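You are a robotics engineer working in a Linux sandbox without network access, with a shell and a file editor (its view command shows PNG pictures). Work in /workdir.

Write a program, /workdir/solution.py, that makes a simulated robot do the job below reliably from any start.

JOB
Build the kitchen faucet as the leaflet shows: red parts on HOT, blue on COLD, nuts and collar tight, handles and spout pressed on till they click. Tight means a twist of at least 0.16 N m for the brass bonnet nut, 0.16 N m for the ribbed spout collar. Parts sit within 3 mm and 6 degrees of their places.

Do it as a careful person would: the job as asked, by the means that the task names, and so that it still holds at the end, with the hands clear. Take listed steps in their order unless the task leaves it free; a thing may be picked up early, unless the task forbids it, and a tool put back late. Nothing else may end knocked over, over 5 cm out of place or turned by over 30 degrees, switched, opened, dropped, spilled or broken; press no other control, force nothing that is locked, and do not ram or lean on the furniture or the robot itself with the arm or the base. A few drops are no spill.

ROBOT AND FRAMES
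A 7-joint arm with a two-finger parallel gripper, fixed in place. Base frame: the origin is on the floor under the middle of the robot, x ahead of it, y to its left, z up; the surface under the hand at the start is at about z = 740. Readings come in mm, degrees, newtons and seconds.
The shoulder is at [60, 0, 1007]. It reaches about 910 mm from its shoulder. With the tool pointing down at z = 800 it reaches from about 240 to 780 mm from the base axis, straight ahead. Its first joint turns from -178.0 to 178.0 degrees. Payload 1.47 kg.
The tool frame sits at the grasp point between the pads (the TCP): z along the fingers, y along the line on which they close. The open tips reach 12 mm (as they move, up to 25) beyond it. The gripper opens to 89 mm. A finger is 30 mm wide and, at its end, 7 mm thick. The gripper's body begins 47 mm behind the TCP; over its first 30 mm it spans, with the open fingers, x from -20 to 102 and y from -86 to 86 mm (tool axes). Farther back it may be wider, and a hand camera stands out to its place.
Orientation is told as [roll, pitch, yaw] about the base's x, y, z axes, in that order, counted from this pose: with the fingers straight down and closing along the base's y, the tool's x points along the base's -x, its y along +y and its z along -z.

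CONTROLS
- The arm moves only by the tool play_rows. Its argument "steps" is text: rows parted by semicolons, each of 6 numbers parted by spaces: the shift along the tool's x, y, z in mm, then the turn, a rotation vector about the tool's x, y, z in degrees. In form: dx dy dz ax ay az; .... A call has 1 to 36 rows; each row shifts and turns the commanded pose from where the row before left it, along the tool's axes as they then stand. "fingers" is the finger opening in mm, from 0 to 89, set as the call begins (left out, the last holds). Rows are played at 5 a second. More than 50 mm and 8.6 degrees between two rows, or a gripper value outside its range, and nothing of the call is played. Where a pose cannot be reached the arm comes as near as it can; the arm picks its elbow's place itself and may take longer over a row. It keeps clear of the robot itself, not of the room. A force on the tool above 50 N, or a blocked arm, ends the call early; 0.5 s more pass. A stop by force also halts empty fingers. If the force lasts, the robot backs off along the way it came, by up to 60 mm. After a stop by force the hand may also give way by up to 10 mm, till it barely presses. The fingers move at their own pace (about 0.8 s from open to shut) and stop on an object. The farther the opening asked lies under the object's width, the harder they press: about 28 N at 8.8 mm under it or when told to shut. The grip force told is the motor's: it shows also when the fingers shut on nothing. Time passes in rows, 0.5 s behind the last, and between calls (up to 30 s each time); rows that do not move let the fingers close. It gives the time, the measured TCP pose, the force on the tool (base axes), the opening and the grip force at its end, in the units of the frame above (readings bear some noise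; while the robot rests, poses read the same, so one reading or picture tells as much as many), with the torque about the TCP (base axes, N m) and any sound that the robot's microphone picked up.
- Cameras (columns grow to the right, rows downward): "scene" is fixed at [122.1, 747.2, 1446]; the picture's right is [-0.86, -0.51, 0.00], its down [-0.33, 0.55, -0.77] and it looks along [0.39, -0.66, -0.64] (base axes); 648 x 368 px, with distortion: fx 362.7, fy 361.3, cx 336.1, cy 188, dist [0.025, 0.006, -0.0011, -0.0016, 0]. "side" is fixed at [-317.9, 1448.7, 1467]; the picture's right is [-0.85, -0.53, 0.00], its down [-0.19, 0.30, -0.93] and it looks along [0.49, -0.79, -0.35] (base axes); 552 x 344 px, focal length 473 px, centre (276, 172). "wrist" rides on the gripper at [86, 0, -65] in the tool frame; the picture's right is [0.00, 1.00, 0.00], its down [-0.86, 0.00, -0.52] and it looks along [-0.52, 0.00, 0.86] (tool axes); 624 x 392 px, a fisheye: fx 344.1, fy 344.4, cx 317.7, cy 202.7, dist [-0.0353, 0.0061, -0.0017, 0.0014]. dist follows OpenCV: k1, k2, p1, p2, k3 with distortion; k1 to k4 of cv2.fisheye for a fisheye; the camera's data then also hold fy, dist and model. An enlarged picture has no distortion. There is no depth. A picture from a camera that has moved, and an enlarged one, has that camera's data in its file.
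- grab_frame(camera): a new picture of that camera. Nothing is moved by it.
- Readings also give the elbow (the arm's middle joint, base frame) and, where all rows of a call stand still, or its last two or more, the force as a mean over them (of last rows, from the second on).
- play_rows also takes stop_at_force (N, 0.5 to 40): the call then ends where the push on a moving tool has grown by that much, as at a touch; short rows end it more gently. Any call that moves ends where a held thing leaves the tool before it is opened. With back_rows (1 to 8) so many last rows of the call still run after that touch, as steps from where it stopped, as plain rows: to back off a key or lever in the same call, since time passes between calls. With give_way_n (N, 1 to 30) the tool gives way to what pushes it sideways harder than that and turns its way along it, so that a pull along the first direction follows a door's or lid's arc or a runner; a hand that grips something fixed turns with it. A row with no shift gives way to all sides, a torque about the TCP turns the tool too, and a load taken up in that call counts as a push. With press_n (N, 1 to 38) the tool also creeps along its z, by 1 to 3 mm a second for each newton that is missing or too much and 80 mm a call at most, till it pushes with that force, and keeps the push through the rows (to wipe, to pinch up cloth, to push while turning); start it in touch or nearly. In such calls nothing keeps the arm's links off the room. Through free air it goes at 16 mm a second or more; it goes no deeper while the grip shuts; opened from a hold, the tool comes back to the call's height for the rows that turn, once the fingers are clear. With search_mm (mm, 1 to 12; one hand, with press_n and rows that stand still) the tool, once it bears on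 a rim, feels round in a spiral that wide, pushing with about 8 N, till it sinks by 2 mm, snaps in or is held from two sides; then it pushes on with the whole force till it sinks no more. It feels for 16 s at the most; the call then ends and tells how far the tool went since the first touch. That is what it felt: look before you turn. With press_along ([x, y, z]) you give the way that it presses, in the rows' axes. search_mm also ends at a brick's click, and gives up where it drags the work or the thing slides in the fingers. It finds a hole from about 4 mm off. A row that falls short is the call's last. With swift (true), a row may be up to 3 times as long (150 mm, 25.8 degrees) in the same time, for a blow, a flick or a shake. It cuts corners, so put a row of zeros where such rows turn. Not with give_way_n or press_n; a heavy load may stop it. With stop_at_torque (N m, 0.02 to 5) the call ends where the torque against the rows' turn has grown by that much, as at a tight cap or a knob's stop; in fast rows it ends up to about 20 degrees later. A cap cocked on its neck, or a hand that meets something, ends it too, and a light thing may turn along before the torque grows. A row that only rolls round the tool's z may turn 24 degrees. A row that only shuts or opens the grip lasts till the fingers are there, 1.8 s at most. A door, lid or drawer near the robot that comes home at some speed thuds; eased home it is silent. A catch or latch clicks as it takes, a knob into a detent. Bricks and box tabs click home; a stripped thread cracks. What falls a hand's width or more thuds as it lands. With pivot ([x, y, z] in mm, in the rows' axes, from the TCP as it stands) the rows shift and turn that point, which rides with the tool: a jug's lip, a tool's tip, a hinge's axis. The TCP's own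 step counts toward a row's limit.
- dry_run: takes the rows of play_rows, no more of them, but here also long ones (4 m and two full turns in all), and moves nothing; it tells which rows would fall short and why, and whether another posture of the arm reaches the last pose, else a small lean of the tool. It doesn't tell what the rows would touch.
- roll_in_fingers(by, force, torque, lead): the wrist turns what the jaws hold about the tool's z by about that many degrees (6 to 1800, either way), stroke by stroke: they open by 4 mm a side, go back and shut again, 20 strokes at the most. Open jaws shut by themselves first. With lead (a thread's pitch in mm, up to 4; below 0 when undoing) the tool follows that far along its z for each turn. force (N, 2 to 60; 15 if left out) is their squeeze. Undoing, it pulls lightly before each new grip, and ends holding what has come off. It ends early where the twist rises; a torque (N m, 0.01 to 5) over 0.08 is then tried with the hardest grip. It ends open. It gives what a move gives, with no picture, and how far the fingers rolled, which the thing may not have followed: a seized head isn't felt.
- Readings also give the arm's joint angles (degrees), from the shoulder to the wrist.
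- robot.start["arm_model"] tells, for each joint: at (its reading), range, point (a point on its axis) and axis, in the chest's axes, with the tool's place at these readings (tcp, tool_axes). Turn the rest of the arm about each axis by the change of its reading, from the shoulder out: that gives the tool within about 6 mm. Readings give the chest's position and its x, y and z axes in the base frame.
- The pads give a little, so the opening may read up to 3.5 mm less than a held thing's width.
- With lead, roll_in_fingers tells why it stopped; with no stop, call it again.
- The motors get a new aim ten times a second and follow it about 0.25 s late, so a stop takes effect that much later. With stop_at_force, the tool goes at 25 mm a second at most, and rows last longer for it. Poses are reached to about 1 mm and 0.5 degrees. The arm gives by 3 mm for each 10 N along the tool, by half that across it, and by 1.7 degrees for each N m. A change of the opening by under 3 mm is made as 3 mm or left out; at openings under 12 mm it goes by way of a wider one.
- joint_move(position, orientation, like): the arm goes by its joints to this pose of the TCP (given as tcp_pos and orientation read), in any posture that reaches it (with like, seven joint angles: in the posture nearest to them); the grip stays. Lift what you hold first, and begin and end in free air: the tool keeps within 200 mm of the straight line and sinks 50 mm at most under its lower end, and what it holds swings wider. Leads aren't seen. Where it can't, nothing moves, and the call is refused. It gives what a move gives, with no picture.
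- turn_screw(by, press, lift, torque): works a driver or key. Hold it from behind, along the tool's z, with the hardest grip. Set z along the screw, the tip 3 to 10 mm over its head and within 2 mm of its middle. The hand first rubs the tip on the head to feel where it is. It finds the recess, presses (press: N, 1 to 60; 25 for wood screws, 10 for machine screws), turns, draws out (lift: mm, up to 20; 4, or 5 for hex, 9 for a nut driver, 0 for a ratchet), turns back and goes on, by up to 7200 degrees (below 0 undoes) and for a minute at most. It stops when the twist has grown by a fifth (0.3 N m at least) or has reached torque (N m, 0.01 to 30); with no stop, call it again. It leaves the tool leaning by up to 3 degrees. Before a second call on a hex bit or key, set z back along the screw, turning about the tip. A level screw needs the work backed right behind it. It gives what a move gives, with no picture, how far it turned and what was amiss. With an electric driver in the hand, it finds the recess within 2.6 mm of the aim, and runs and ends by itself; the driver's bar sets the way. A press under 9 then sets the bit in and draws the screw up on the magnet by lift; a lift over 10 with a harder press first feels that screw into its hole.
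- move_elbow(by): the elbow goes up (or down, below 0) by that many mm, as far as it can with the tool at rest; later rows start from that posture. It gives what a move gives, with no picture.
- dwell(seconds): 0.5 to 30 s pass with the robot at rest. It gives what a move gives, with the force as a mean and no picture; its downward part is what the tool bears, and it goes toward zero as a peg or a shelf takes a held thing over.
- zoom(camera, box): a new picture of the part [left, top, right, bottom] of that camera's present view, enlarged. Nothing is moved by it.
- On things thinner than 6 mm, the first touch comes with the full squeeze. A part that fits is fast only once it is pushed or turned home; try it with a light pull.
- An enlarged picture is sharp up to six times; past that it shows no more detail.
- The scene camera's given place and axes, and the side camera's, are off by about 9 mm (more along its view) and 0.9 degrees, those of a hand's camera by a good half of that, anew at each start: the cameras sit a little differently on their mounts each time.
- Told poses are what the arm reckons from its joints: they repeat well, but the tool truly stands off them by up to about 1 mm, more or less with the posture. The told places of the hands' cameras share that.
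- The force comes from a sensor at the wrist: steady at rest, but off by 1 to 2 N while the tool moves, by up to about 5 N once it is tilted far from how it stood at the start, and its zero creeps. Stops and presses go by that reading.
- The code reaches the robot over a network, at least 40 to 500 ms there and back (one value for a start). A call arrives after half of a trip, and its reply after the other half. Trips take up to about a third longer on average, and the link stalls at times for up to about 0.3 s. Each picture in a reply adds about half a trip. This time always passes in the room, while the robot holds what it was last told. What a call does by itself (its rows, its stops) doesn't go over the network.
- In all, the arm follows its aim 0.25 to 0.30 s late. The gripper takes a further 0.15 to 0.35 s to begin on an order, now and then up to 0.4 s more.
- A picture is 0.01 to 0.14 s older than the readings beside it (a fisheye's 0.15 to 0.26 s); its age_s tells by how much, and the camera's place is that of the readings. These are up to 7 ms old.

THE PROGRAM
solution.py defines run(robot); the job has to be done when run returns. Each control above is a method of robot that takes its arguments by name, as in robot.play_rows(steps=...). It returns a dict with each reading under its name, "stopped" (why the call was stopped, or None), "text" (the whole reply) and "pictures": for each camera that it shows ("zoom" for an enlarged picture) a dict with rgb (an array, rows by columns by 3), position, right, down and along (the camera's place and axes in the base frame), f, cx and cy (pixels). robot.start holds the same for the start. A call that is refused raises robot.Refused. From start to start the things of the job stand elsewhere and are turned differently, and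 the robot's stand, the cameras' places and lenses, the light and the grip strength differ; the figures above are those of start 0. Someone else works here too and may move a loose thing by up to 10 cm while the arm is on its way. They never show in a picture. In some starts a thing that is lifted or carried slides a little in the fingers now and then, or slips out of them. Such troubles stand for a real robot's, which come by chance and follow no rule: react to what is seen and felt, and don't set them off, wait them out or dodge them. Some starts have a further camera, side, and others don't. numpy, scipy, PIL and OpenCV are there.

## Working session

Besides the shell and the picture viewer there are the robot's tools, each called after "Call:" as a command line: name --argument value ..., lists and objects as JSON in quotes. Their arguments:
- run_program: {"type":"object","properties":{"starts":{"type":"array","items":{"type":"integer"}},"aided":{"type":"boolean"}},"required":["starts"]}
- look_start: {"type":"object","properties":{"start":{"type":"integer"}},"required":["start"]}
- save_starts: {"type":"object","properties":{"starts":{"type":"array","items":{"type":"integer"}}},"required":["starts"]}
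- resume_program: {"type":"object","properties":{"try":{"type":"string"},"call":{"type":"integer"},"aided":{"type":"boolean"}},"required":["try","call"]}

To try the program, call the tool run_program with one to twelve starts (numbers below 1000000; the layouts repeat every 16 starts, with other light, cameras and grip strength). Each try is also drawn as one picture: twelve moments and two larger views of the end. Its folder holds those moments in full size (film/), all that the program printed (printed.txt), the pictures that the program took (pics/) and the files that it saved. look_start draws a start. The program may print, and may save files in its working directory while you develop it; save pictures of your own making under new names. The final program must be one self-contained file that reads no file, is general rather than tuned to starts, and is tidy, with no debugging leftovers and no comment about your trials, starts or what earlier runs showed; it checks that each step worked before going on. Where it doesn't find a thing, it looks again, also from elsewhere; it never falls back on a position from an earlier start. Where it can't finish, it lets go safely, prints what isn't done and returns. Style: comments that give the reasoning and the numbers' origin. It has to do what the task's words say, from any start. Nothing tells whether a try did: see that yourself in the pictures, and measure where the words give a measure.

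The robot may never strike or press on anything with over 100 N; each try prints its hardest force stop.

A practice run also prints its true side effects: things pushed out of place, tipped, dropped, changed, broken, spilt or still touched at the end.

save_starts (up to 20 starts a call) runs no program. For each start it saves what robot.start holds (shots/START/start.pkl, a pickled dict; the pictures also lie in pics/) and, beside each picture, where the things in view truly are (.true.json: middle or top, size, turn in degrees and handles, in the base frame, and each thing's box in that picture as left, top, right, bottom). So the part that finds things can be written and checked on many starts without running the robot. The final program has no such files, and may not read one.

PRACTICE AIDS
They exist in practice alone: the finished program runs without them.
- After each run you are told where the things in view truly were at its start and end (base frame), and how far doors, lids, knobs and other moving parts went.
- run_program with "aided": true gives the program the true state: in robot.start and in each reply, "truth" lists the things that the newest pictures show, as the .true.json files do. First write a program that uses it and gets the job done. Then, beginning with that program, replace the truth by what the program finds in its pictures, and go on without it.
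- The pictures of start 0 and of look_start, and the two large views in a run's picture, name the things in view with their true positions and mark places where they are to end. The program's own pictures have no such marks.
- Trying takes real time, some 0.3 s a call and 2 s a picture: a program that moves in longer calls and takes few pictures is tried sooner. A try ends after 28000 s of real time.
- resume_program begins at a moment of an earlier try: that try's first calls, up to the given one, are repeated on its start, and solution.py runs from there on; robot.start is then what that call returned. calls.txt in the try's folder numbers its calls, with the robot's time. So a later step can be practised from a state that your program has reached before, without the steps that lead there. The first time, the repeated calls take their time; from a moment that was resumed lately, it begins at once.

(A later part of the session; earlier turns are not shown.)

Call:
run_program --starts '[100,112,113,114,115,117,118,119,120,121,122,123]' --aided true

```text
start 100: the program ran to its end; ended at 1184 s after 744 calls; force stops 0; side effects: none; picture: runs/047_start100/film.png
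truly, at the start (base frame, mm): chrome deck plate middle [192.0, 367.0, 746.0], turned -22.0 degrees; red valve cartridge middle [514.0, 415.0, 771.0], turned -47.0 degrees; chrome bell cover middle [58.0, 486.0, 758.0], turned -18.0 degrees; blue valve cartridge middle [364.0, 273.0, 771.0], turned 60.0 degrees; chrome bell cover middle [117.0, 655.0, 758.0], turned -55.0 degrees; brass bonnet nut middle [205.0, 734.0, 747.0], turned 37.0 degrees; brass bonnet nut middle [316.0, 572.0, 747.0], turned -49.0 degrees; red cross handle middle [293.0, 201.0, 756.0], turned 87.0 degrees; blue cross handle middle [467.0, 179.0, 756.0], turned 83.0 degrees; ribbed spout collar middle [42.0, 575.0, 755.0], turned 128.0 degrees; gooseneck spout middle [517.0, 275.0, 847.0], turned 45.0 degrees; faucet leaflet middle [500.0, 640.0, 873.0], turned -42.0 degrees
truly, at the end (base frame, mm): chrome deck plate middle [297.0, 453.0, 826.0], turned -45.0 degrees; chrome bell cover middle [369.0, 381.0, 850.0], turned -48.0 degrees; blue valve cartridge middle [369.0, 381.0, 859.0], turned 0.0 degrees; chrome bell cover middle [225.0, 524.0, 850.0], turned -54.0 degrees; brass bonnet nut middle [369.0, 381.0, 853.0], turned 15.0 degrees; red cross handle middle [225.0, 524.0, 887.0], turned 135.0 degrees; blue cross handle middle [369.0, 381.0, 887.0], turned 135.0 degrees; ribbed spout collar middle [297.0, 453.0, 848.0], turned 99.0 degrees; gooseneck spout middle [259.0, 413.0, 936.0], turned -44.0 degrees
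the faucet is built

start 112: the program ran to its end; ended at 1429 s after 771 calls; force stops 0; side effects: none; picture: runs/047_start112/film.png
truly, at the start (base frame, mm): chrome deck plate middle [433.0, 167.0, 746.0], turned -82.0 degrees; red valve cartridge middle [355.0, 69.0, 771.0], turned -26.0 degrees; chrome bell cover middle [376.0, 374.0, 758.0], turned -144.0 degrees; chrome bell cover middle [564.0, 414.0, 758.0], turned -172.0 degrees; brass bonnet nut middle [372.0, 450.0, 747.0], turned -173.0 degrees; brass bonnet nut middle [479.0, 376.0, 747.0], turned 36.0 degrees; red cross handle middle [457.0, -76.0, 756.0], turned -117.0 degrees; blue cross handle middle [418.0, -211.0, 756.0], turned 146.0 degrees; ribbed spout collar middle [609.0, 314.0, 755.0], turned -47.0 degrees; gooseneck spout middle [560.0, -172.0, 847.0], turned 0.0 degrees
truly, at the end (base frame, mm): chrome deck plate middle [530.0, 109.0, 826.0], turned -90.0 degrees; red valve cartridge middle [530.0, 211.0, 859.0], turned -24.0 degrees; chrome bell cover middle [530.0, 9.0, 850.0], turned 155.0 degrees; chrome bell cover middle [530.0, 212.0, 850.0], turned -173.0 degrees; brass bonnet nut middle [530.0, 211.0, 853.0], turned -178.0 degrees; brass bonnet nut middle [530.0, 8.0, 853.0], turned -30.0 degrees; red cross handle middle [530.0, 211.0, 887.0], turned 0.0 degrees; blue cross handle middle [530.0, 8.0, 887.0], turned 180.0 degrees; ribbed spout collar middle [530.0, 110.0, 848.0], turned -76.0 degrees; gooseneck spout middle [476.0, 110.0, 936.0], turned -91.0 degrees
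the faucet is built

start 113: the program ran to its end; ended at 1495 s after 899 calls; force stops 0; side effects: none; picture: runs/047_start113/film.png
truly, at the start (base frame, mm): chrome deck plate middle [307.0, 155.0, 746.0], turned -95.0 degrees; red valve cartridge middle [563.0, 53.0, 771.0], turned -147.0 degrees; chrome bell cover middle [347.0, 407.0, 758.0], turned -123.0 degrees; blue valve cartridge middle [353.0, -57.0, 771.0], turned -41.0 degrees; chrome bell cover middle [579.0, 471.0, 758.0], turned -77.0 degrees; brass bonnet nut middle [273.0, 456.0, 747.0], turned 19.0 degrees; brass bonnet nut middle [583.0, 334.0, 747.0], turned 41.0 degrees; red cross handle middle [357.0, -187.0, 756.0], turned -145.0 degrees; blue cross handle middle [452.0, -189.0, 756.0], turned 180.0 degrees; ribbed spout collar middle [511.0, 406.0, 755.0], turned -100.0 degrees; gooseneck spout middle [510.0, -172.0, 847.0], turned 0.0 degrees; steel panel cover middle [385.0, 617.0, 764.0], turned -90.0 degrees; green ground bar middle [520.0, 590.0, 755.0], turned -90.0 degrees
truly, at the end (base frame, mm): chrome deck plate middle [480.0, 110.0, 826.0], turned -90.0 degrees; chrome bell cover middle [480.0, 9.0, 850.0], turned 178.0 degrees; blue valve cartridge middle [480.0, 8.0, 859.0], turned -40.0 degrees; chrome bell cover middle [480.0, 212.0, 850.0], turned -77.0 degrees; brass bonnet nut middle [480.0, 8.0, 852.0], turned -44.0 degrees; brass bonnet nut middle [480.0, 212.0, 852.0], turned 51.0 degrees; red cross handle middle [480.0, 212.0, 887.0], turned 0.0 degrees; blue cross handle middle [480.0, 8.0, 887.0], turned -90.0 degrees; ribbed spout collar middle [480.0, 110.0, 848.0], turned -127.0 degrees; gooseneck spout middle [426.0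, 110.0, 936.0], turned -90.0 degrees; faucet leaflet middle [737.0, 53.0, 873.0], turned -83.0 degrees
blue handle: the blue handle slipped out of the fingers; trying again
the faucet is built

start 114: the program ran to its end; ended at 1220 s after 797 calls; force stops 0; side effects: none; picture: runs/047_start114/film.png
truly, at the start (base frame, mm): chrome deck plate middle [241.0, 280.0, 746.0], turned 131.0 degrees; red valve cartridge middle [501.0, 350.0, 771.0], turned 39.0 degrees; chrome bell cover middle [173.0, 750.0, 758.0], turned 157.0 degrees; blue valve cartridge middle [298.0, 335.0, 771.0], turned -17.0 degrees; chrome bell cover middle [7.0, 466.0, 758.0], turned -99.0 degrees; brass bonnet nut middle [116.0, 605.0, 747.0], turned -79.0 degrees; red cross handle middle [485.0, 143.0, 756.0], turned 164.0 degrees; blue cross handle middle [601.0, 381.0, 756.0], turned 127.0 degrees; ribbed spout collar middle [123.0, 453.0, 755.0], turned -129.0 degrees; gooseneck spout middle [553.0, 239.0, 847.0], turned 45.0 degrees
truly, at the end (base frame, mm): chrome deck plate middle [332.0, 416.0, 826.0], turned 135.0 degrees; chrome bell cover middle [261.0, 489.0, 850.0], turned 158.0 degrees; blue valve cartridge middle [404.0, 345.0, 859.0], turned 13.0 degrees; chrome bell cover middle [403.0, 345.0, 850.0], turned -160.0 degrees; brass bonnet nut middle [260.0, 489.0, 853.0], turned -74.0 degrees; red cross handle middle [260.0, 489.0, 887.0], turned -135.0 degrees; blue cross handle middle [404.0, 345.0, 887.0], turned -135.0 degrees; ribbed spout collar middle [332.0, 417.0, 848.0], turned -158.0 degrees; gooseneck spout middle [293.0, 380.0, 936.0], turned -46.0 degrees
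the faucet is built

start 115: the program ran to its end; ended at 1262 s after 913 calls; force stops 0; side effects: none; picture: runs/047_start115/film.png
truly, at the start (base frame, mm): chrome deck plate middle [410.0, -289.0, 746.0], turned -127.0 degrees; red valve cartridge middle [460.0, -668.0, 771.0], turned -45.0 degrees; chrome bell cover middle [689.0, -88.0, 758.0], turned -1.0 degrees; blue valve cartridge middle [368.0, -452.0, 771.0], turned -87.0 degrees; chrome bell cover middle [568.0, -191.0, 758.0], turned 34.0 degrees; brass bonnet nut middle [881.0, -274.0, 747.0], turned 130.0 degrees; brass bonnet nut middle [771.0, -160.0, 747.0], turned 147.0 degrees; red cross handle middle [204.0, -472.0, 756.0], turned -13.0 degrees; blue cross handle middle [297.0, -529.0, 756.0], turned -118.0 degrees; ribbed spout collar middle [716.0, -288.0, 755.0], turned 2.0 degrees; gooseneck spout middle [345.0, -588.0, 847.0], turned -45.0 degrees
truly, at the end (base frame, mm): chrome deck plate middle [523.0, -367.0, 826.0], turned -135.0 degrees; chrome bell cover middle [595.0, -296.0, 850.0], turned -30.0 degrees; blue valve cartridge middle [451.0, -439.0, 859.0], turned 2.0 degrees; chrome bell cover middle [452.0, -439.0, 850.0], turned 34.0 degrees; brass bonnet nut middle [451.0, -440.0, 852.0], turned 132.0 degrees; brass bonnet nut middle [595.0, -296.0, 852.0], turned 98.0 degrees; red cross handle middle [595.0, -296.0, 887.0], turned 45.0 degrees; blue cross handle middle [451.0, -440.0, 887.0], turned -45.0 degrees; ribbed spout collar middle [523.0, -368.0, 848.0], turned -28.0 degrees; gooseneck spout middle [485.0, -330.0, 936.0], turned -135.0 degrees
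red handle: the red handle is not where it was; trying again
the faucet is built

start 117: the program ran to its end; ended at 1566 s after 761 calls; force stops 0; side effects: none; picture: runs/047_start117/film.png
truly, at the start (base frame, mm): chrome deck plate middle [215.0, 293.0, 746.0], turned 133.0 degrees; red valve cartridge middle [409.0, 233.0, 771.0], turned 27.0 degrees; chrome bell cover middle [270.0, 669.0, 758.0], turned -164.0 degrees; blue valve cartridge middle [277.0, 361.0, 771.0], turned 104.0 degrees; chrome bell cover middle [167.0, 479.0, 758.0], turned -39.0 degrees; brass bonnet nut middle [62.0, 492.0, 747.0], turned 146.0 degrees; brass bonnet nut middle [104.0, 429.0, 747.0], turned -41.0 degrees; red cross handle middle [446.0, 38.0, 756.0], turned -21.0 degrees; blue cross handle middle [588.0, 104.0, 756.0], turned 122.0 degrees; ribbed spout collar middle [111.0, 528.0, 755.0], turned 127.0 degrees; gooseneck spout middle [624.0, 168.0, 847.0], turned 45.0 degrees; faucet leaflet middle [559.0, 559.0, 873.0], turned -34.0 degrees
truly, at the end (base frame, mm): chrome deck plate middle [403.0, 347.0, 826.0], turned 135.0 degrees; red valve cartridge middle [331.0, 418.0, 859.0], turned 140.0 degrees; chrome bell cover middle [270.0, 669.0, 758.0], turned -164.0 degrees; blue valve cartridge middle [474.0, 274.0, 859.0], turned -77.0 degrees; chrome bell cover middle [167.0, 479.0, 758.0], turned -39.0 degrees; brass bonnet nut middle [62.0, 492.0, 747.0], turned 146.0 degrees; brass bonnet nut middle [348.0, 341.0, 834.0], turned -103.0 degrees; red cross handle middle [446.0, 38.0, 756.0], turned -21.0 degrees; blue cross handle middle [588.0, 104.0, 756.0], turned 122.0 degrees; ribbed spout collar middle [111.0,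 528.0, 755.0], turned 127.0 degrees; gooseneck spout middle [624.0, 168.0, 847.0], turned 45.0 degrees
plate: the plate slipped out of the fingers; trying again
red cartridge: the red cartridge slipped out of the fingers; trying again
INJECT nut deck (-42, 35, 8) view 71 t 675.0
nut: injected drop; trying again
could not build: not found: nut
not done: nut, nut, collar, bell, bell, spout, red handle, blue handle

start 118: the program ran to its end; ended at 2212 s after 1369 calls; force stops 0; side effects: none; picture: runs/047_start118/film.png
truly, at the start (base frame, mm): chrome deck plate middle [293.0, 425.0, 746.0], turned -18.0 degrees; red valve cartridge middle [410.0, 243.0, 771.0], turned 175.0 degrees; chrome bell cover middle [37.0, 588.0, 758.0], turned -64.0 degrees; blue valve cartridge middle [536.0, 473.0, 771.0], turned 70.0 degrees; chrome bell cover middle [194.0, 637.0, 758.0], turned -102.0 degrees; brass bonnet nut middle [135.0, 561.0, 747.0], turned 178.0 degrees; brass bonnet nut middle [184.0, 796.0, 747.0], turned -156.0 degrees; red cross handle middle [564.0, 239.0, 756.0], turned 175.0 degrees; blue cross handle middle [650.0, 414.0, 756.0], turned 108.0 degrees; ribbed spout collar middle [357.0, 650.0, 755.0], turned -82.0 degrees; gooseneck spout middle [624.0, 310.0, 847.0], turned 45.0 degrees
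truly, at the end (base frame, mm): chrome deck plate middle [402.0, 488.0, 826.0], turned 135.0 degrees; red valve cartridge middle [331.0, 560.0, 859.0], turned -155.0 degrees; chrome bell cover middle [475.0, 417.0, 850.0], turned -124.0 degrees; chrome bell cover middle [331.0, 560.0, 850.0], turned -101.0 degrees; brass bonnet nut middle [475.0, 416.0, 852.0], turned -19.0 degrees; brass bonnet nut middle [331.0, 560.0, 852.0], turned -135.0 degrees; red cross handle middle [331.0, 560.0, 887.0], turned -45.0 degrees; blue cross handle middle [475.0, 416.0, 887.0], turned 134.0 degrees; ribbed spout collar middle [403.0, 488.0, 848.0], turned -83.0 degrees; gooseneck spout middle [365.0, 450.0, 936.0], turned -45.0 degrees
nut: the nut slipped out of the fingers; trying again
nut: the nut is not where it was; trying again
bell: the bell slipped out of the fingers; trying again
INJECT bell deck (0, 55, 22) view 92 t 1043.6
bell: injected drop; trying again
INJECT red handle strip (-100, -33, 24) view 168 t 1939.5
red handle: injected drop; trying again
red handle: the red handle slid in the fingers; trying again
the faucet is built

start 119: the program ran to its end; ended at 6663 s after 2721 calls; force stops 0; side effects: none; picture: runs/047_start119/film.png
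truly, at the start (base frame, mm): chrome deck plate middle [439.0, 2.0, 746.0], turned -91.0 degrees; red valve cartridge middle [705.0, -227.0, 771.0], turned -52.0 degrees; chrome bell cover middle [586.0, 260.0, 758.0], turned -56.0 degrees; blue valve cartridge middle [659.0, -199.0, 771.0], turned -45.0 degrees; chrome bell cover middle [449.0, 353.0, 758.0], turned -97.0 degrees; brass bonnet nut middle [429.0, 271.0, 747.0], turned 173.0 degrees; brass bonnet nut middle [481.0, 207.0, 747.0], turned -143.0 degrees; red cross handle middle [357.0, -285.0, 756.0], turned 147.0 degrees; blue cross handle middle [481.0, -253.0, 756.0], turned -8.0 degrees; ribbed spout collar middle [620.0, 35.0, 755.0], turned -47.0 degrees; gooseneck spout middle [560.0, -272.0, 847.0], turned 0.0 degrees
truly, at the end (base frame, mm): chrome deck plate middle [531.0, 10.0, 826.0], turned 90.0 degrees; red valve cartridge middle [530.0, 112.0, 859.0], turned -22.0 degrees; chrome bell cover middle [586.0, 260.0, 758.0], turned -56.0 degrees; blue valve cartridge middle [530.0, -92.0, 859.0], turned -45.0 degrees; chrome bell cover middle [449.0, 353.0, 758.0], turned -97.0 degrees; brass bonnet nut middle [530.0, 111.0, 852.0], turned 150.0 degrees; brass bonnet nut middle [488.0, -217.0, 770.0], turned 32.0 degrees; red cross handle middle [357.0, -285.0, 756.0], turned 147.0 degrees; blue cross handle middle [481.0, -254.0, 756.0], turned -7.0 degrees; ribbed spout collar middle [620.0, 35.0, 755.0], turned -47.0 degrees; gooseneck spout middle [560.0, -272.0, 847.0], turned 0.0 degrees
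INJECT plate deck (-50, 38, 5) view 33 t 249.1
plate: the plate slipped out of the fingers; trying again
INJECT nut strip (-70, 0, 22) view 64 t 715.3
nut: injected drop; trying again
nut: no grip for the nut; trying again
nut: there is no room to take the nut; trying again
nut: there is no room to take the nut; trying again
nut: there is no room to take the nut; trying again
nut: there is no room to take the nut; trying again
nut: there is no room to take the nut; trying again
could not build: there is no room to take the nut
not done: nut, collar, bell, bell, spout, red handle, blue handle

start 120: the program ran to its end; ended at 1609 s after 873 calls; force stops 0; side effects: none; picture: runs/047_start120/film.png
truly, at the start (base frame, mm): chrome deck plate middle [277.0, 360.0, 746.0], turned -46.0 degrees; red valve cartridge middle [521.0, 227.0, 771.0], turned -147.0 degrees; chrome bell cover middle [246.0, 505.0, 758.0], turned 150.0 degrees; blue valve cartridge middle [472.0, 240.0, 771.0], turned -60.0 degrees; chrome bell cover middle [228.0, 641.0, 758.0], turned -149.0 degrees; brass bonnet nut middle [128.0, 466.0, 747.0], turned 119.0 degrees; brass bonnet nut middle [419.0, 664.0, 747.0], turned -32.0 degrees; red cross handle middle [520.0, 29.0, 756.0], turned -147.0 degrees; blue cross handle middle [608.0, 155.0, 756.0], turned 99.0 degrees; ribbed spout collar middle [357.0, 610.0, 755.0], turned 24.0 degrees; gooseneck spout middle [659.0, 204.0, 847.0], turned 45.0 degrees
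truly, at the end (base frame, mm): chrome deck plate middle [438.0, 382.0, 826.0], turned -45.0 degrees; red valve cartridge middle [366.0, 454.0, 859.0], turned -57.0 degrees; chrome bell cover middle [367.0, 454.0, 850.0], turned 90.0 degrees; blue valve cartridge middle [510.0, 310.0, 859.0], turned -60.0 degrees; chrome bell cover middle [562.0, 144.0, 780.0], turned 121.0 degrees; brass bonnet nut middle [510.0, 310.0, 852.0], turned -8.0 degrees; brass bonnet nut middle [366.0, 454.0, 852.0], turned -45.0 degrees; red cross handle middle [520.0, 29.0, 756.0], turned -147.0 degrees; blue cross handle middle [608.0, 155.0, 756.0], turned 100.0 degrees; ribbed spout collar middle [438.0, 382.0, 848.0], turned -4.0 degrees; gooseneck spout middle [659.0, 204.0, 847.0], turned 45.0 degrees
INJECT collar lay None view 67 t 724.7
collar: injected: laid down; trying again
INJECT bell strip (-110, -32, 22) view 87 t 974.0
bell: injected drop; trying again
could not build: not found: bell
not done: bell, spout, red handle, blue handle

start 121: the program ran to its end; ended at 1121 s after 544 calls; force stops 0; side effects: none; picture: runs/047_start121/film.png
truly, at the start (base frame, mm): chrome deck plate middle [283.0, 378.0, 746.0], turned -35.0 degrees; red valve cartridge middle [331.0, 217.0, 771.0], turned -160.0 degrees; chrome bell cover middle [200.0, 617.0, 758.0], turned 135.0 degrees; blue valve cartridge middle [452.0, 107.0, 771.0], turned -156.0 degrees; chrome bell cover middle [151.0, 691.0, 758.0], turned -1.0 degrees; brass bonnet nut middle [143.0, 582.0, 747.0], turned -38.0 degrees; brass bonnet nut middle [484.0, 477.0, 747.0], turned -169.0 degrees; red cross handle middle [497.0, 160.0, 756.0], turned -81.0 degrees; blue cross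 handle middle [644.0, 330.0, 756.0], turned 6.0 degrees; ribbed spout collar middle [315.0, 632.0, 755.0], turned -108.0 degrees; gooseneck spout middle [588.0, 275.0, 847.0], turned 45.0 degrees; steel panel cover middle [-58.0, 744.0, 764.0], turned -45.0 degrees
truly, at the end (base frame, mm): chrome deck plate middle [367.0, 452.0, 826.0], turned -45.0 degrees; red valve cartridge middle [295.0, 524.0, 859.0], turned -131.0 degrees; chrome bell cover middle [200.0, 617.0, 758.0], turned 135.0 degrees; blue valve cartridge middle [440.0, 381.0, 859.0], turned -125.0 degrees; chrome bell cover middle [151.0, 691.0, 758.0], turned -1.0 degrees; brass bonnet nut middle [502.0, 207.0, 757.0], turned 38.0 degrees; brass bonnet nut middle [484.0, 477.0, 747.0], turned -169.0 degrees; red cross handle middle [497.0, 160.0, 756.0], turned -80.0 degrees; blue cross handle middle [644.0, 330.0, 756.0], turned 6.0 degrees; ribbed spout collar middle [315.0, 632.0, 755.0], turned -108.0 degrees; gooseneck spout middle [588.0, 275.0, 847.0], turned 45.0 degrees
nut: the nut slipped out of the fingers; trying again
INJECT nut strip (-110, -30, 20) view 59 t 524.3
nut: injected drop; trying again
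could not build: not found: nut
not done: nut, nut, collar, bell, bell, spout, red handle, blue handle

start 122: the program ran to its end; ended at 3272 s after 1585 calls; force stops 0; side effects: none; picture: runs/047_start122/film.png
truly, at the start (base frame, mm): chrome deck plate middle [455.0, 124.0, 746.0], turned -24.0 degrees; red valve cartridge middle [755.0, 114.0, 771.0], turned -104.0 degrees; chrome bell cover middle [449.0, 421.0, 758.0], turned -166.0 degrees; blue valve cartridge middle [750.0, -68.0, 771.0], turned 166.0 degrees; chrome bell cover middle [256.0, 308.0, 758.0], turned 93.0 degrees; brass bonnet nut middle [308.0, 243.0, 747.0], turned 175.0 degrees; brass bonnet nut middle [562.0, 327.0, 747.0], turned 101.0 degrees; red cross handle middle [691.0, -123.0, 756.0], turned 19.0 degrees; blue cross handle middle [605.0, 12.0, 756.0], turned -12.0 degrees; ribbed spout collar middle [398.0, 366.0, 755.0], turned 52.0 degrees; gooseneck spout middle [800.0, -8.0, 847.0], turned 45.0 degrees
truly, at the end (base frame, mm): chrome deck plate middle [580.0, 171.0, 826.0], turned -45.0 degrees; red valve cartridge middle [507.0, 242.0, 859.0], turned -104.0 degrees; chrome bell cover middle [449.0, 421.0, 758.0], turned -166.0 degrees; blue valve cartridge middle [555.0, 121.0, 851.0], turned -166.0 degrees; chrome bell cover middle [256.0, 308.0, 758.0], turned 93.0 degrees; brass bonnet nut middle [308.0, 243.0, 747.0], turned 175.0 degrees; brass bonnet nut middle [562.0, 327.0, 747.0], turned 101.0 degrees; red cross handle middle [691.0, -123.0, 756.0], turned 19.0 degrees; blue cross handle middle [605.0, 12.0, 756.0], turned -12.0 degrees; ribbed spout collar middle [398.0, 366.0, 755.0], turned 52.0 degrees; gooseneck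 spout middle [800.0, -8.0, 847.0], turned 45.0 degrees
INJECT blue cartridge deck (-42, -40, 6) view 46 t 338.8
blue cartridge: injected drop; trying again
blue cartridge: the fingers stopped at 8.2 mm, which is not the blue cartridge; trying again
blue cartridge: the fingers stopped at 8.2 mm, which is not the blue cartridge; trying again
blue cartridge: the fingers stopped at 8.2 mm, which is not the blue cartridge; trying again
blue cartridge: the fingers stopped at 8.2 mm, which is not the blue cartridge; trying again
blue cartridge: the fingers stopped at 8.2 mm, which is not the blue cartridge; trying again
blue cartridge: the fingers stopped at 8.2 mm, which is not the blue cartridge; trying again
could not build: the fingers stopped at 8.2 mm, which is not the blue cartridge
not done: blue cartridge, nut, nut, collar, bell, bell, spout, red handle, blue handle

start 123: the program ran to its end; ended at 2941 s after 1670 calls; force stops 0; side effects: none; picture: runs/047_start123/film.png
truly, at the start (base frame, mm): chrome deck plate middle [415.0, 186.0, 746.0], turned -91.0 degrees; red valve cartridge middle [515.0, -146.0, 771.0], turned -110.0 degrees; chrome bell cover middle [363.0, 388.0, 758.0], turned 148.0 degrees; blue valve cartridge middle [694.0, -133.0, 771.0], turned -164.0 degrees; chrome bell cover middle [603.0, 523.0, 758.0], turned 9.0 degrees; brass bonnet nut middle [635.0, 443.0, 747.0], turned -43.0 degrees; brass bonnet nut middle [391.0, 462.0, 747.0], turned -104.0 degrees; red cross handle middle [347.0, -141.0, 756.0], turned -161.0 degrees; blue cross handle middle [357.0, -10.0, 756.0], turned -125.0 degrees; ribbed spout collar middle [566.0, 395.0, 755.0], turned 140.0 degrees; gooseneck spout middle [560.0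, -122.0, 847.0], turned 0.0 degrees
truly, at the end (base frame, mm): chrome deck plate middle [530.0, 160.0, 826.0], turned -90.0 degrees; red valve cartridge middle [530.0, 261.0, 859.0], turned 68.0 degrees; chrome bell cover middle [530.0, 58.0, 850.0], turned 89.0 degrees; blue valve cartridge middle [530.0, 58.0, 859.0], turned -133.0 degrees; chrome bell cover middle [529.0, 261.0, 850.0], turned -28.0 degrees; brass bonnet nut middle [530.0, 261.0, 853.0], turned -59.0 degrees; brass bonnet nut middle [530.0, 58.0, 853.0], turned -150.0 degrees; red cross handle middle [530.0, 261.0, 887.0], turned -90.0 degrees; blue cross handle middle [530.0, 58.0, 887.0], turned -90.0 degrees; ribbed spout collar middle [530.0, 160.0, 848.0], turned 113.0 degrees; gooseneck spout middle [476.0, 160.0, 936.0], turned -91.0 degrees
INJECT nut deck (0, -50, 20) view 61 t 595.2
nut: injected drop; trying again
nut: there is no room to take the nut; trying again
bell: the bell is not where it was; trying again
INJECT blue handle strip (-80, -31, 24) view 223 t 2745.2
blue handle: injected drop; trying again
the faucet is built
```

```bash
cd /workdir; for s in 117 120 121 122; do echo == $s; grep -v '^      [pq]' runs/047_start$s/log.txt | awk '/INJECT/{n++} n>='$([ $s = 120 ] && echo 2 || echo 1) | grep -v "rests\|##" | cut -c1-130 | head -34; done; grep -h "CK step11" runs/047*/log.txt
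```

```text
== 117
!! INJECT nut deck (-42, 35, 8) view 71 t 675.0
  in hand nut 72 1.49 [0.9  0.78] [-0.11 -0.07 -0.13] [-0.   -0.02  0.  ]
    _mount2 < fit_part
!! nut: injected drop; trying again
checked nut 76 [356.09 295.9 ] 0 0.21
checked nut 78 [268.14 389.7 ] 0 0.49
checked nut 80 [231.16 424.92] 0 0.32
checked nut 82 [296.33 499.91] 0 0.14
unwind [ 90.  -0. -33.  84.   0.  96. -77.] 821.5
checked nut 84 [166.32 418.33] 0 0.14
checked nut 86 [349.1  550.22] 0 0.22
checked nut 88 [113.53 371.56] 0 0.08
checked nut 90 [ 61.65 376.02] 0 0.13
checked nut 94 [355.92 295.96] 0 0.24
checked nut 96 [267.54 390.41] 0 0.57
checked nut 98 [477.61 392.01] 0 0.19
checked nut 100 [376.96 500.19] 0 0.18
unwind [ 91.   0. -34.  83.  -0.  97. -77.] 1028.5
checked nut 102 [166.69 427.55] 0 0.15
checked nut 104 [114.56 371.5 ] 0 0.09
checked nut 106 [ 62.67 376.42] 0 0.13
checked nut 108 [459.83  23.6 ] 0 0.2
checked nut 116 [416.39 241.31] 0 0.19
checked nut 118 [359.86 470.49] 0 0.14
checked nut 120 [382.21 494.92] 0 0.12
checked nut 128 [316.94 369.27] 0 0.15
checked nut 130 [414.2  245.94] 0 0.18
checked nut 132 [357.9  462.62] 0 0.21
checked nut 134 [485.94 347.25] 0 0.17
checked nut 136 [459.04 243.62] 0 0.17
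checked nut 144 [427.95 256.94] 0 0.26
checked nut 146 [358.6  461.59] 0 0.23
propped nut 148 [426.59 261.39] 53 1.14
propped nut 150 [372.29 451.92] 54 0.73
== 120
!! INJECT bell strip (-110, -32, 22) view 87 t 974.0
  in hand bell 88 1.3 [0.8  0.69] [-0.24 -0.09 -0.09] [ 0.   -0.12  0.  ]
    _mount2 < fit_part
!! bell: injected drop; trying again
checked bell 92 [563.9  136.24] 0 0.55
checked bell 94 [479.11 287.3 ] 0 0.2
checked bell 96 [641.44 303.25] 0 0.21
checked bell 98 [417.59 300.44] 0 0.06
checked bell 100 [612.94 356.91] 0 0.13
checked bell 104 [479.1 288.3] 0 0.18
checked bell 106 [449.77 315.53] 0 0.19
checked bell 108 [613.81 357.22] 0 0.13
checked bell 116 [482.82 265.  ] 0 0.23
checked bell 118 [-24.17 433.06] 0 0.06
checked bell 120 [321.43 425.77] 0 0.2
unwind [ 53.  -1. -42.  84.  -1.  96. -81.] 1330.3
checked bell 128 [483.12 264.99] 0 0.22
checked bell 130 [388.67 363.98] 0 0.17
checked bell 138 [480.63 258.82] 0 0.21
checked bell 140 [558.65 142.25] 0 0.65
propped bell 142 [562.27 144.19] 176 1.08
propped bell 144 [488.78 263.82] 48 1.78
    seek < fit_part
    seek < fit_part < assemble < build < run
!! could not build: not found: bell
!! not done: bell, spout, red handle, blue handle
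== 121
!! INJECT nut strip (-110, -30, 20) view 59 t 524.3
  in hand nut 60 1.51 [0.88 0.73] [-0.27  0.04  0.19] [ 0.   -0.19 -0.  ]
    _mount2 < fit_part
!! nut: injected drop; trying again
checked nut 64 [359.1  211.05] 0 0.04
checked nut 66 [416.1  340.61] 0 0.19
checked nut 68 [570.81 365.7 ] 0 0.3
checked nut 70 [376.57 396.47] 0 0.3
checked nut 74 [322.94 193.88] 0 0.09
checked nut 76 [417.63 348.  ] 0 0.11
checked nut 78 [376.95 396.15] 0 0.28
checked nut 86 [418.42 349.27] 0 0.14
checked nut 88 [337.66 383.23] 0 0.2
checked nut 90 [259.99 498.29] 0 0.15
checked nut 98 [373.38 394.89] 0 0.2
checked nut 100 [351.55 549.36] 0 0.21
checked nut 102 [236.22 511.49] 0 0.43
checked nut 110 [342.85 414.64] 0 0.17
checked nut 112 [351.05 549.9 ] 0 0.22
    seek < fit_part
    seek < fit_part < assemble < build < run
!! could not build: not found: nut
!! not done: nut, nut, collar, bell, bell, spout, red handle, blue handle
== 122
!! INJECT blue cartridge deck (-42, -40, 6) view 46 t 338.8
  in hand blue cartridge 47 2.53 [0.76 0.65] [0.1  0.19 0.2 ] [-0.    0.19 -0.  ]
    _mount2 < fit_part
!! blue cartridge: injected drop; trying again
checked blue cartridge 51 [471.4 409.7] 0 0.0
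checked blue cartridge 52 [311.46 -76.22] 0 0.0
checked blue cartridge 56 [473.05 409.78] 0 0.0
checked blue cartridge 64 [1092.25  -71.41] 0 0.0
checked blue cartridge 66 [554.04  52.95] 0 0.0
checked blue cartridge 68 [1050.52 -102.15] 0 0.0
checked blue cartridge 76 [1090.37  -72.39] 0 0.0
checked blue cartridge 78 [1050.04 -101.73] 0 0.0
unwind [ 82.  13. -96.  83.  13.  98. -84.] 780.5
checked blue cartridge 86 [572.94 117.21] 0 1.64
grip blue cartridge 2.5 (0, 16, 30, 0)
grip blue cartridge 2.5 (0, 16, 30, 0)
    grasp < _grasp2 < take < mount < _mount2 < fit_part
!! blue cartridge: the fingers stopped at 8.2 mm, which is not the blue cartridge; trying again
unwind [ 36.  -0. -43.  84.  -0.  96. -81.] 864.5
checked blue cartridge 99 [1089.61  -71.74] 0 0.0
checked blue cartridge 101 [1072.57  -98.74] 0 0.0
checked blue cartridge 109 [1090.64  -73.99] 0 0.0
checked blue cartridge 111 [1050.18 -102.39] 0 0.0
unwind [ 80.  15. -95.  82.  15.  99. -86.] 1148.3
checked blue cartridge 119 [572.  124.6] 0 1.45
grip blue cartridge 3.3 (0, 16, 30, 0)
grip blue cartridge 3.3 (0, 16, 30, 0)
    grasp < _grasp2 < take < mount < _mount2 < fit_part
!! blue cartridge: the fingers stopped at 8.2 mm, which is not the blue cartridge; trying again
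unwind [ -23.    0.  -38.   83.    0.   97. -106.] 1206.9
checked blue cartridge 123 [308.09 -73.67] 0 0.0
checked blue cartridge 125 [436.92 438.26] 0 0.0
checked blue cartridge 129 [436.72 438.37] 0 0.0
unwind [ 36.  -0. -43.  83.  -0.  96. -80.] 1312.6
CK step11 call 743 t 1181.9 real 2324
CK step11 call 770 t 1426.5 real 2708
CK step11 call 898 t 1493.0 real 2843
CK step11 call 796 t 1218.1 real 2446
CK step11 call 910 t 1258.1 real 2534
CK step11 call 1366 t 2208.0 real 3911
CK step11 call 1669 t 2939.1 real 4923
```

```bash
cd /workdir && ls && ls dev dev/src && wc -l dev/src/* solution.py dev/final_044.py && cat dev/build.sh
```

```text
__pycache__
dev
pics
runs
shots
solution.py
start0
dev:
build.sh
ck.py
e1.py
e2.py
e3.py
e4.py
ed.py
final_044.py
fv.py
gall.py
held.py
hooks.py
inhand.py
lean.py
lib0.py
lint.py
map0.pkl
map1.pkl
map10.pkl
map11.pkl
map12.pkl
map13.pkl
map14.pkl
map15.pkl
map2.pkl
map3.pkl
map4.pkl
map5.pkl
map6.pkl
map7.pkl
map8.pkl
map9.pkl
mc.py
mc2.py
mont.py
mshow.py
plog.py
prog.py
pv.py
show.py
sp.py
src
t1.py
t10.py
t11.py
t12.py
t2.py
t3.py
t4.py
t5.py
t6.py
t7.py
t8.py
t9.py
truth.json
util.py
v0.py
x.py
y.py

dev/src:
10_head.py
20_solids.py
30_shapes.py
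40_vision.py
45_finding.py
50_motion.py
60_bench.py
70_grips.py
80_hand.py
90_job.py
   112 dev/src/10_head.py
   194 dev/src/20_solids.py
   222 dev/src/30_shapes.py
   228 dev/src/40_vision.py
   182 dev/src/45_finding.py
   353 dev/src/50_motion.py
   350 dev/src/60_bench.py
   130 dev/src/70_grips.py
   487 dev/src/80_hand.py
   258 dev/src/90_job.py
  2615 solution.py
  2373 dev/final_044.py
  7504 total
#!/bin/bash
# build.sh: development build with logging; build.sh final: without
cd /workdir; cat dev/src/*.py > dev/prog.py
if [ "$1" = final ]; then grep -vE '^\s*trace(_[a-z]+)?\(' dev/prog.py | sed 's/make_job(robot)/Job(robot)/' > solution.py
else cat dev/prog.py dev/hooks.py "$@" > solution.py; fi
python3 -m py_compile solution.py
```

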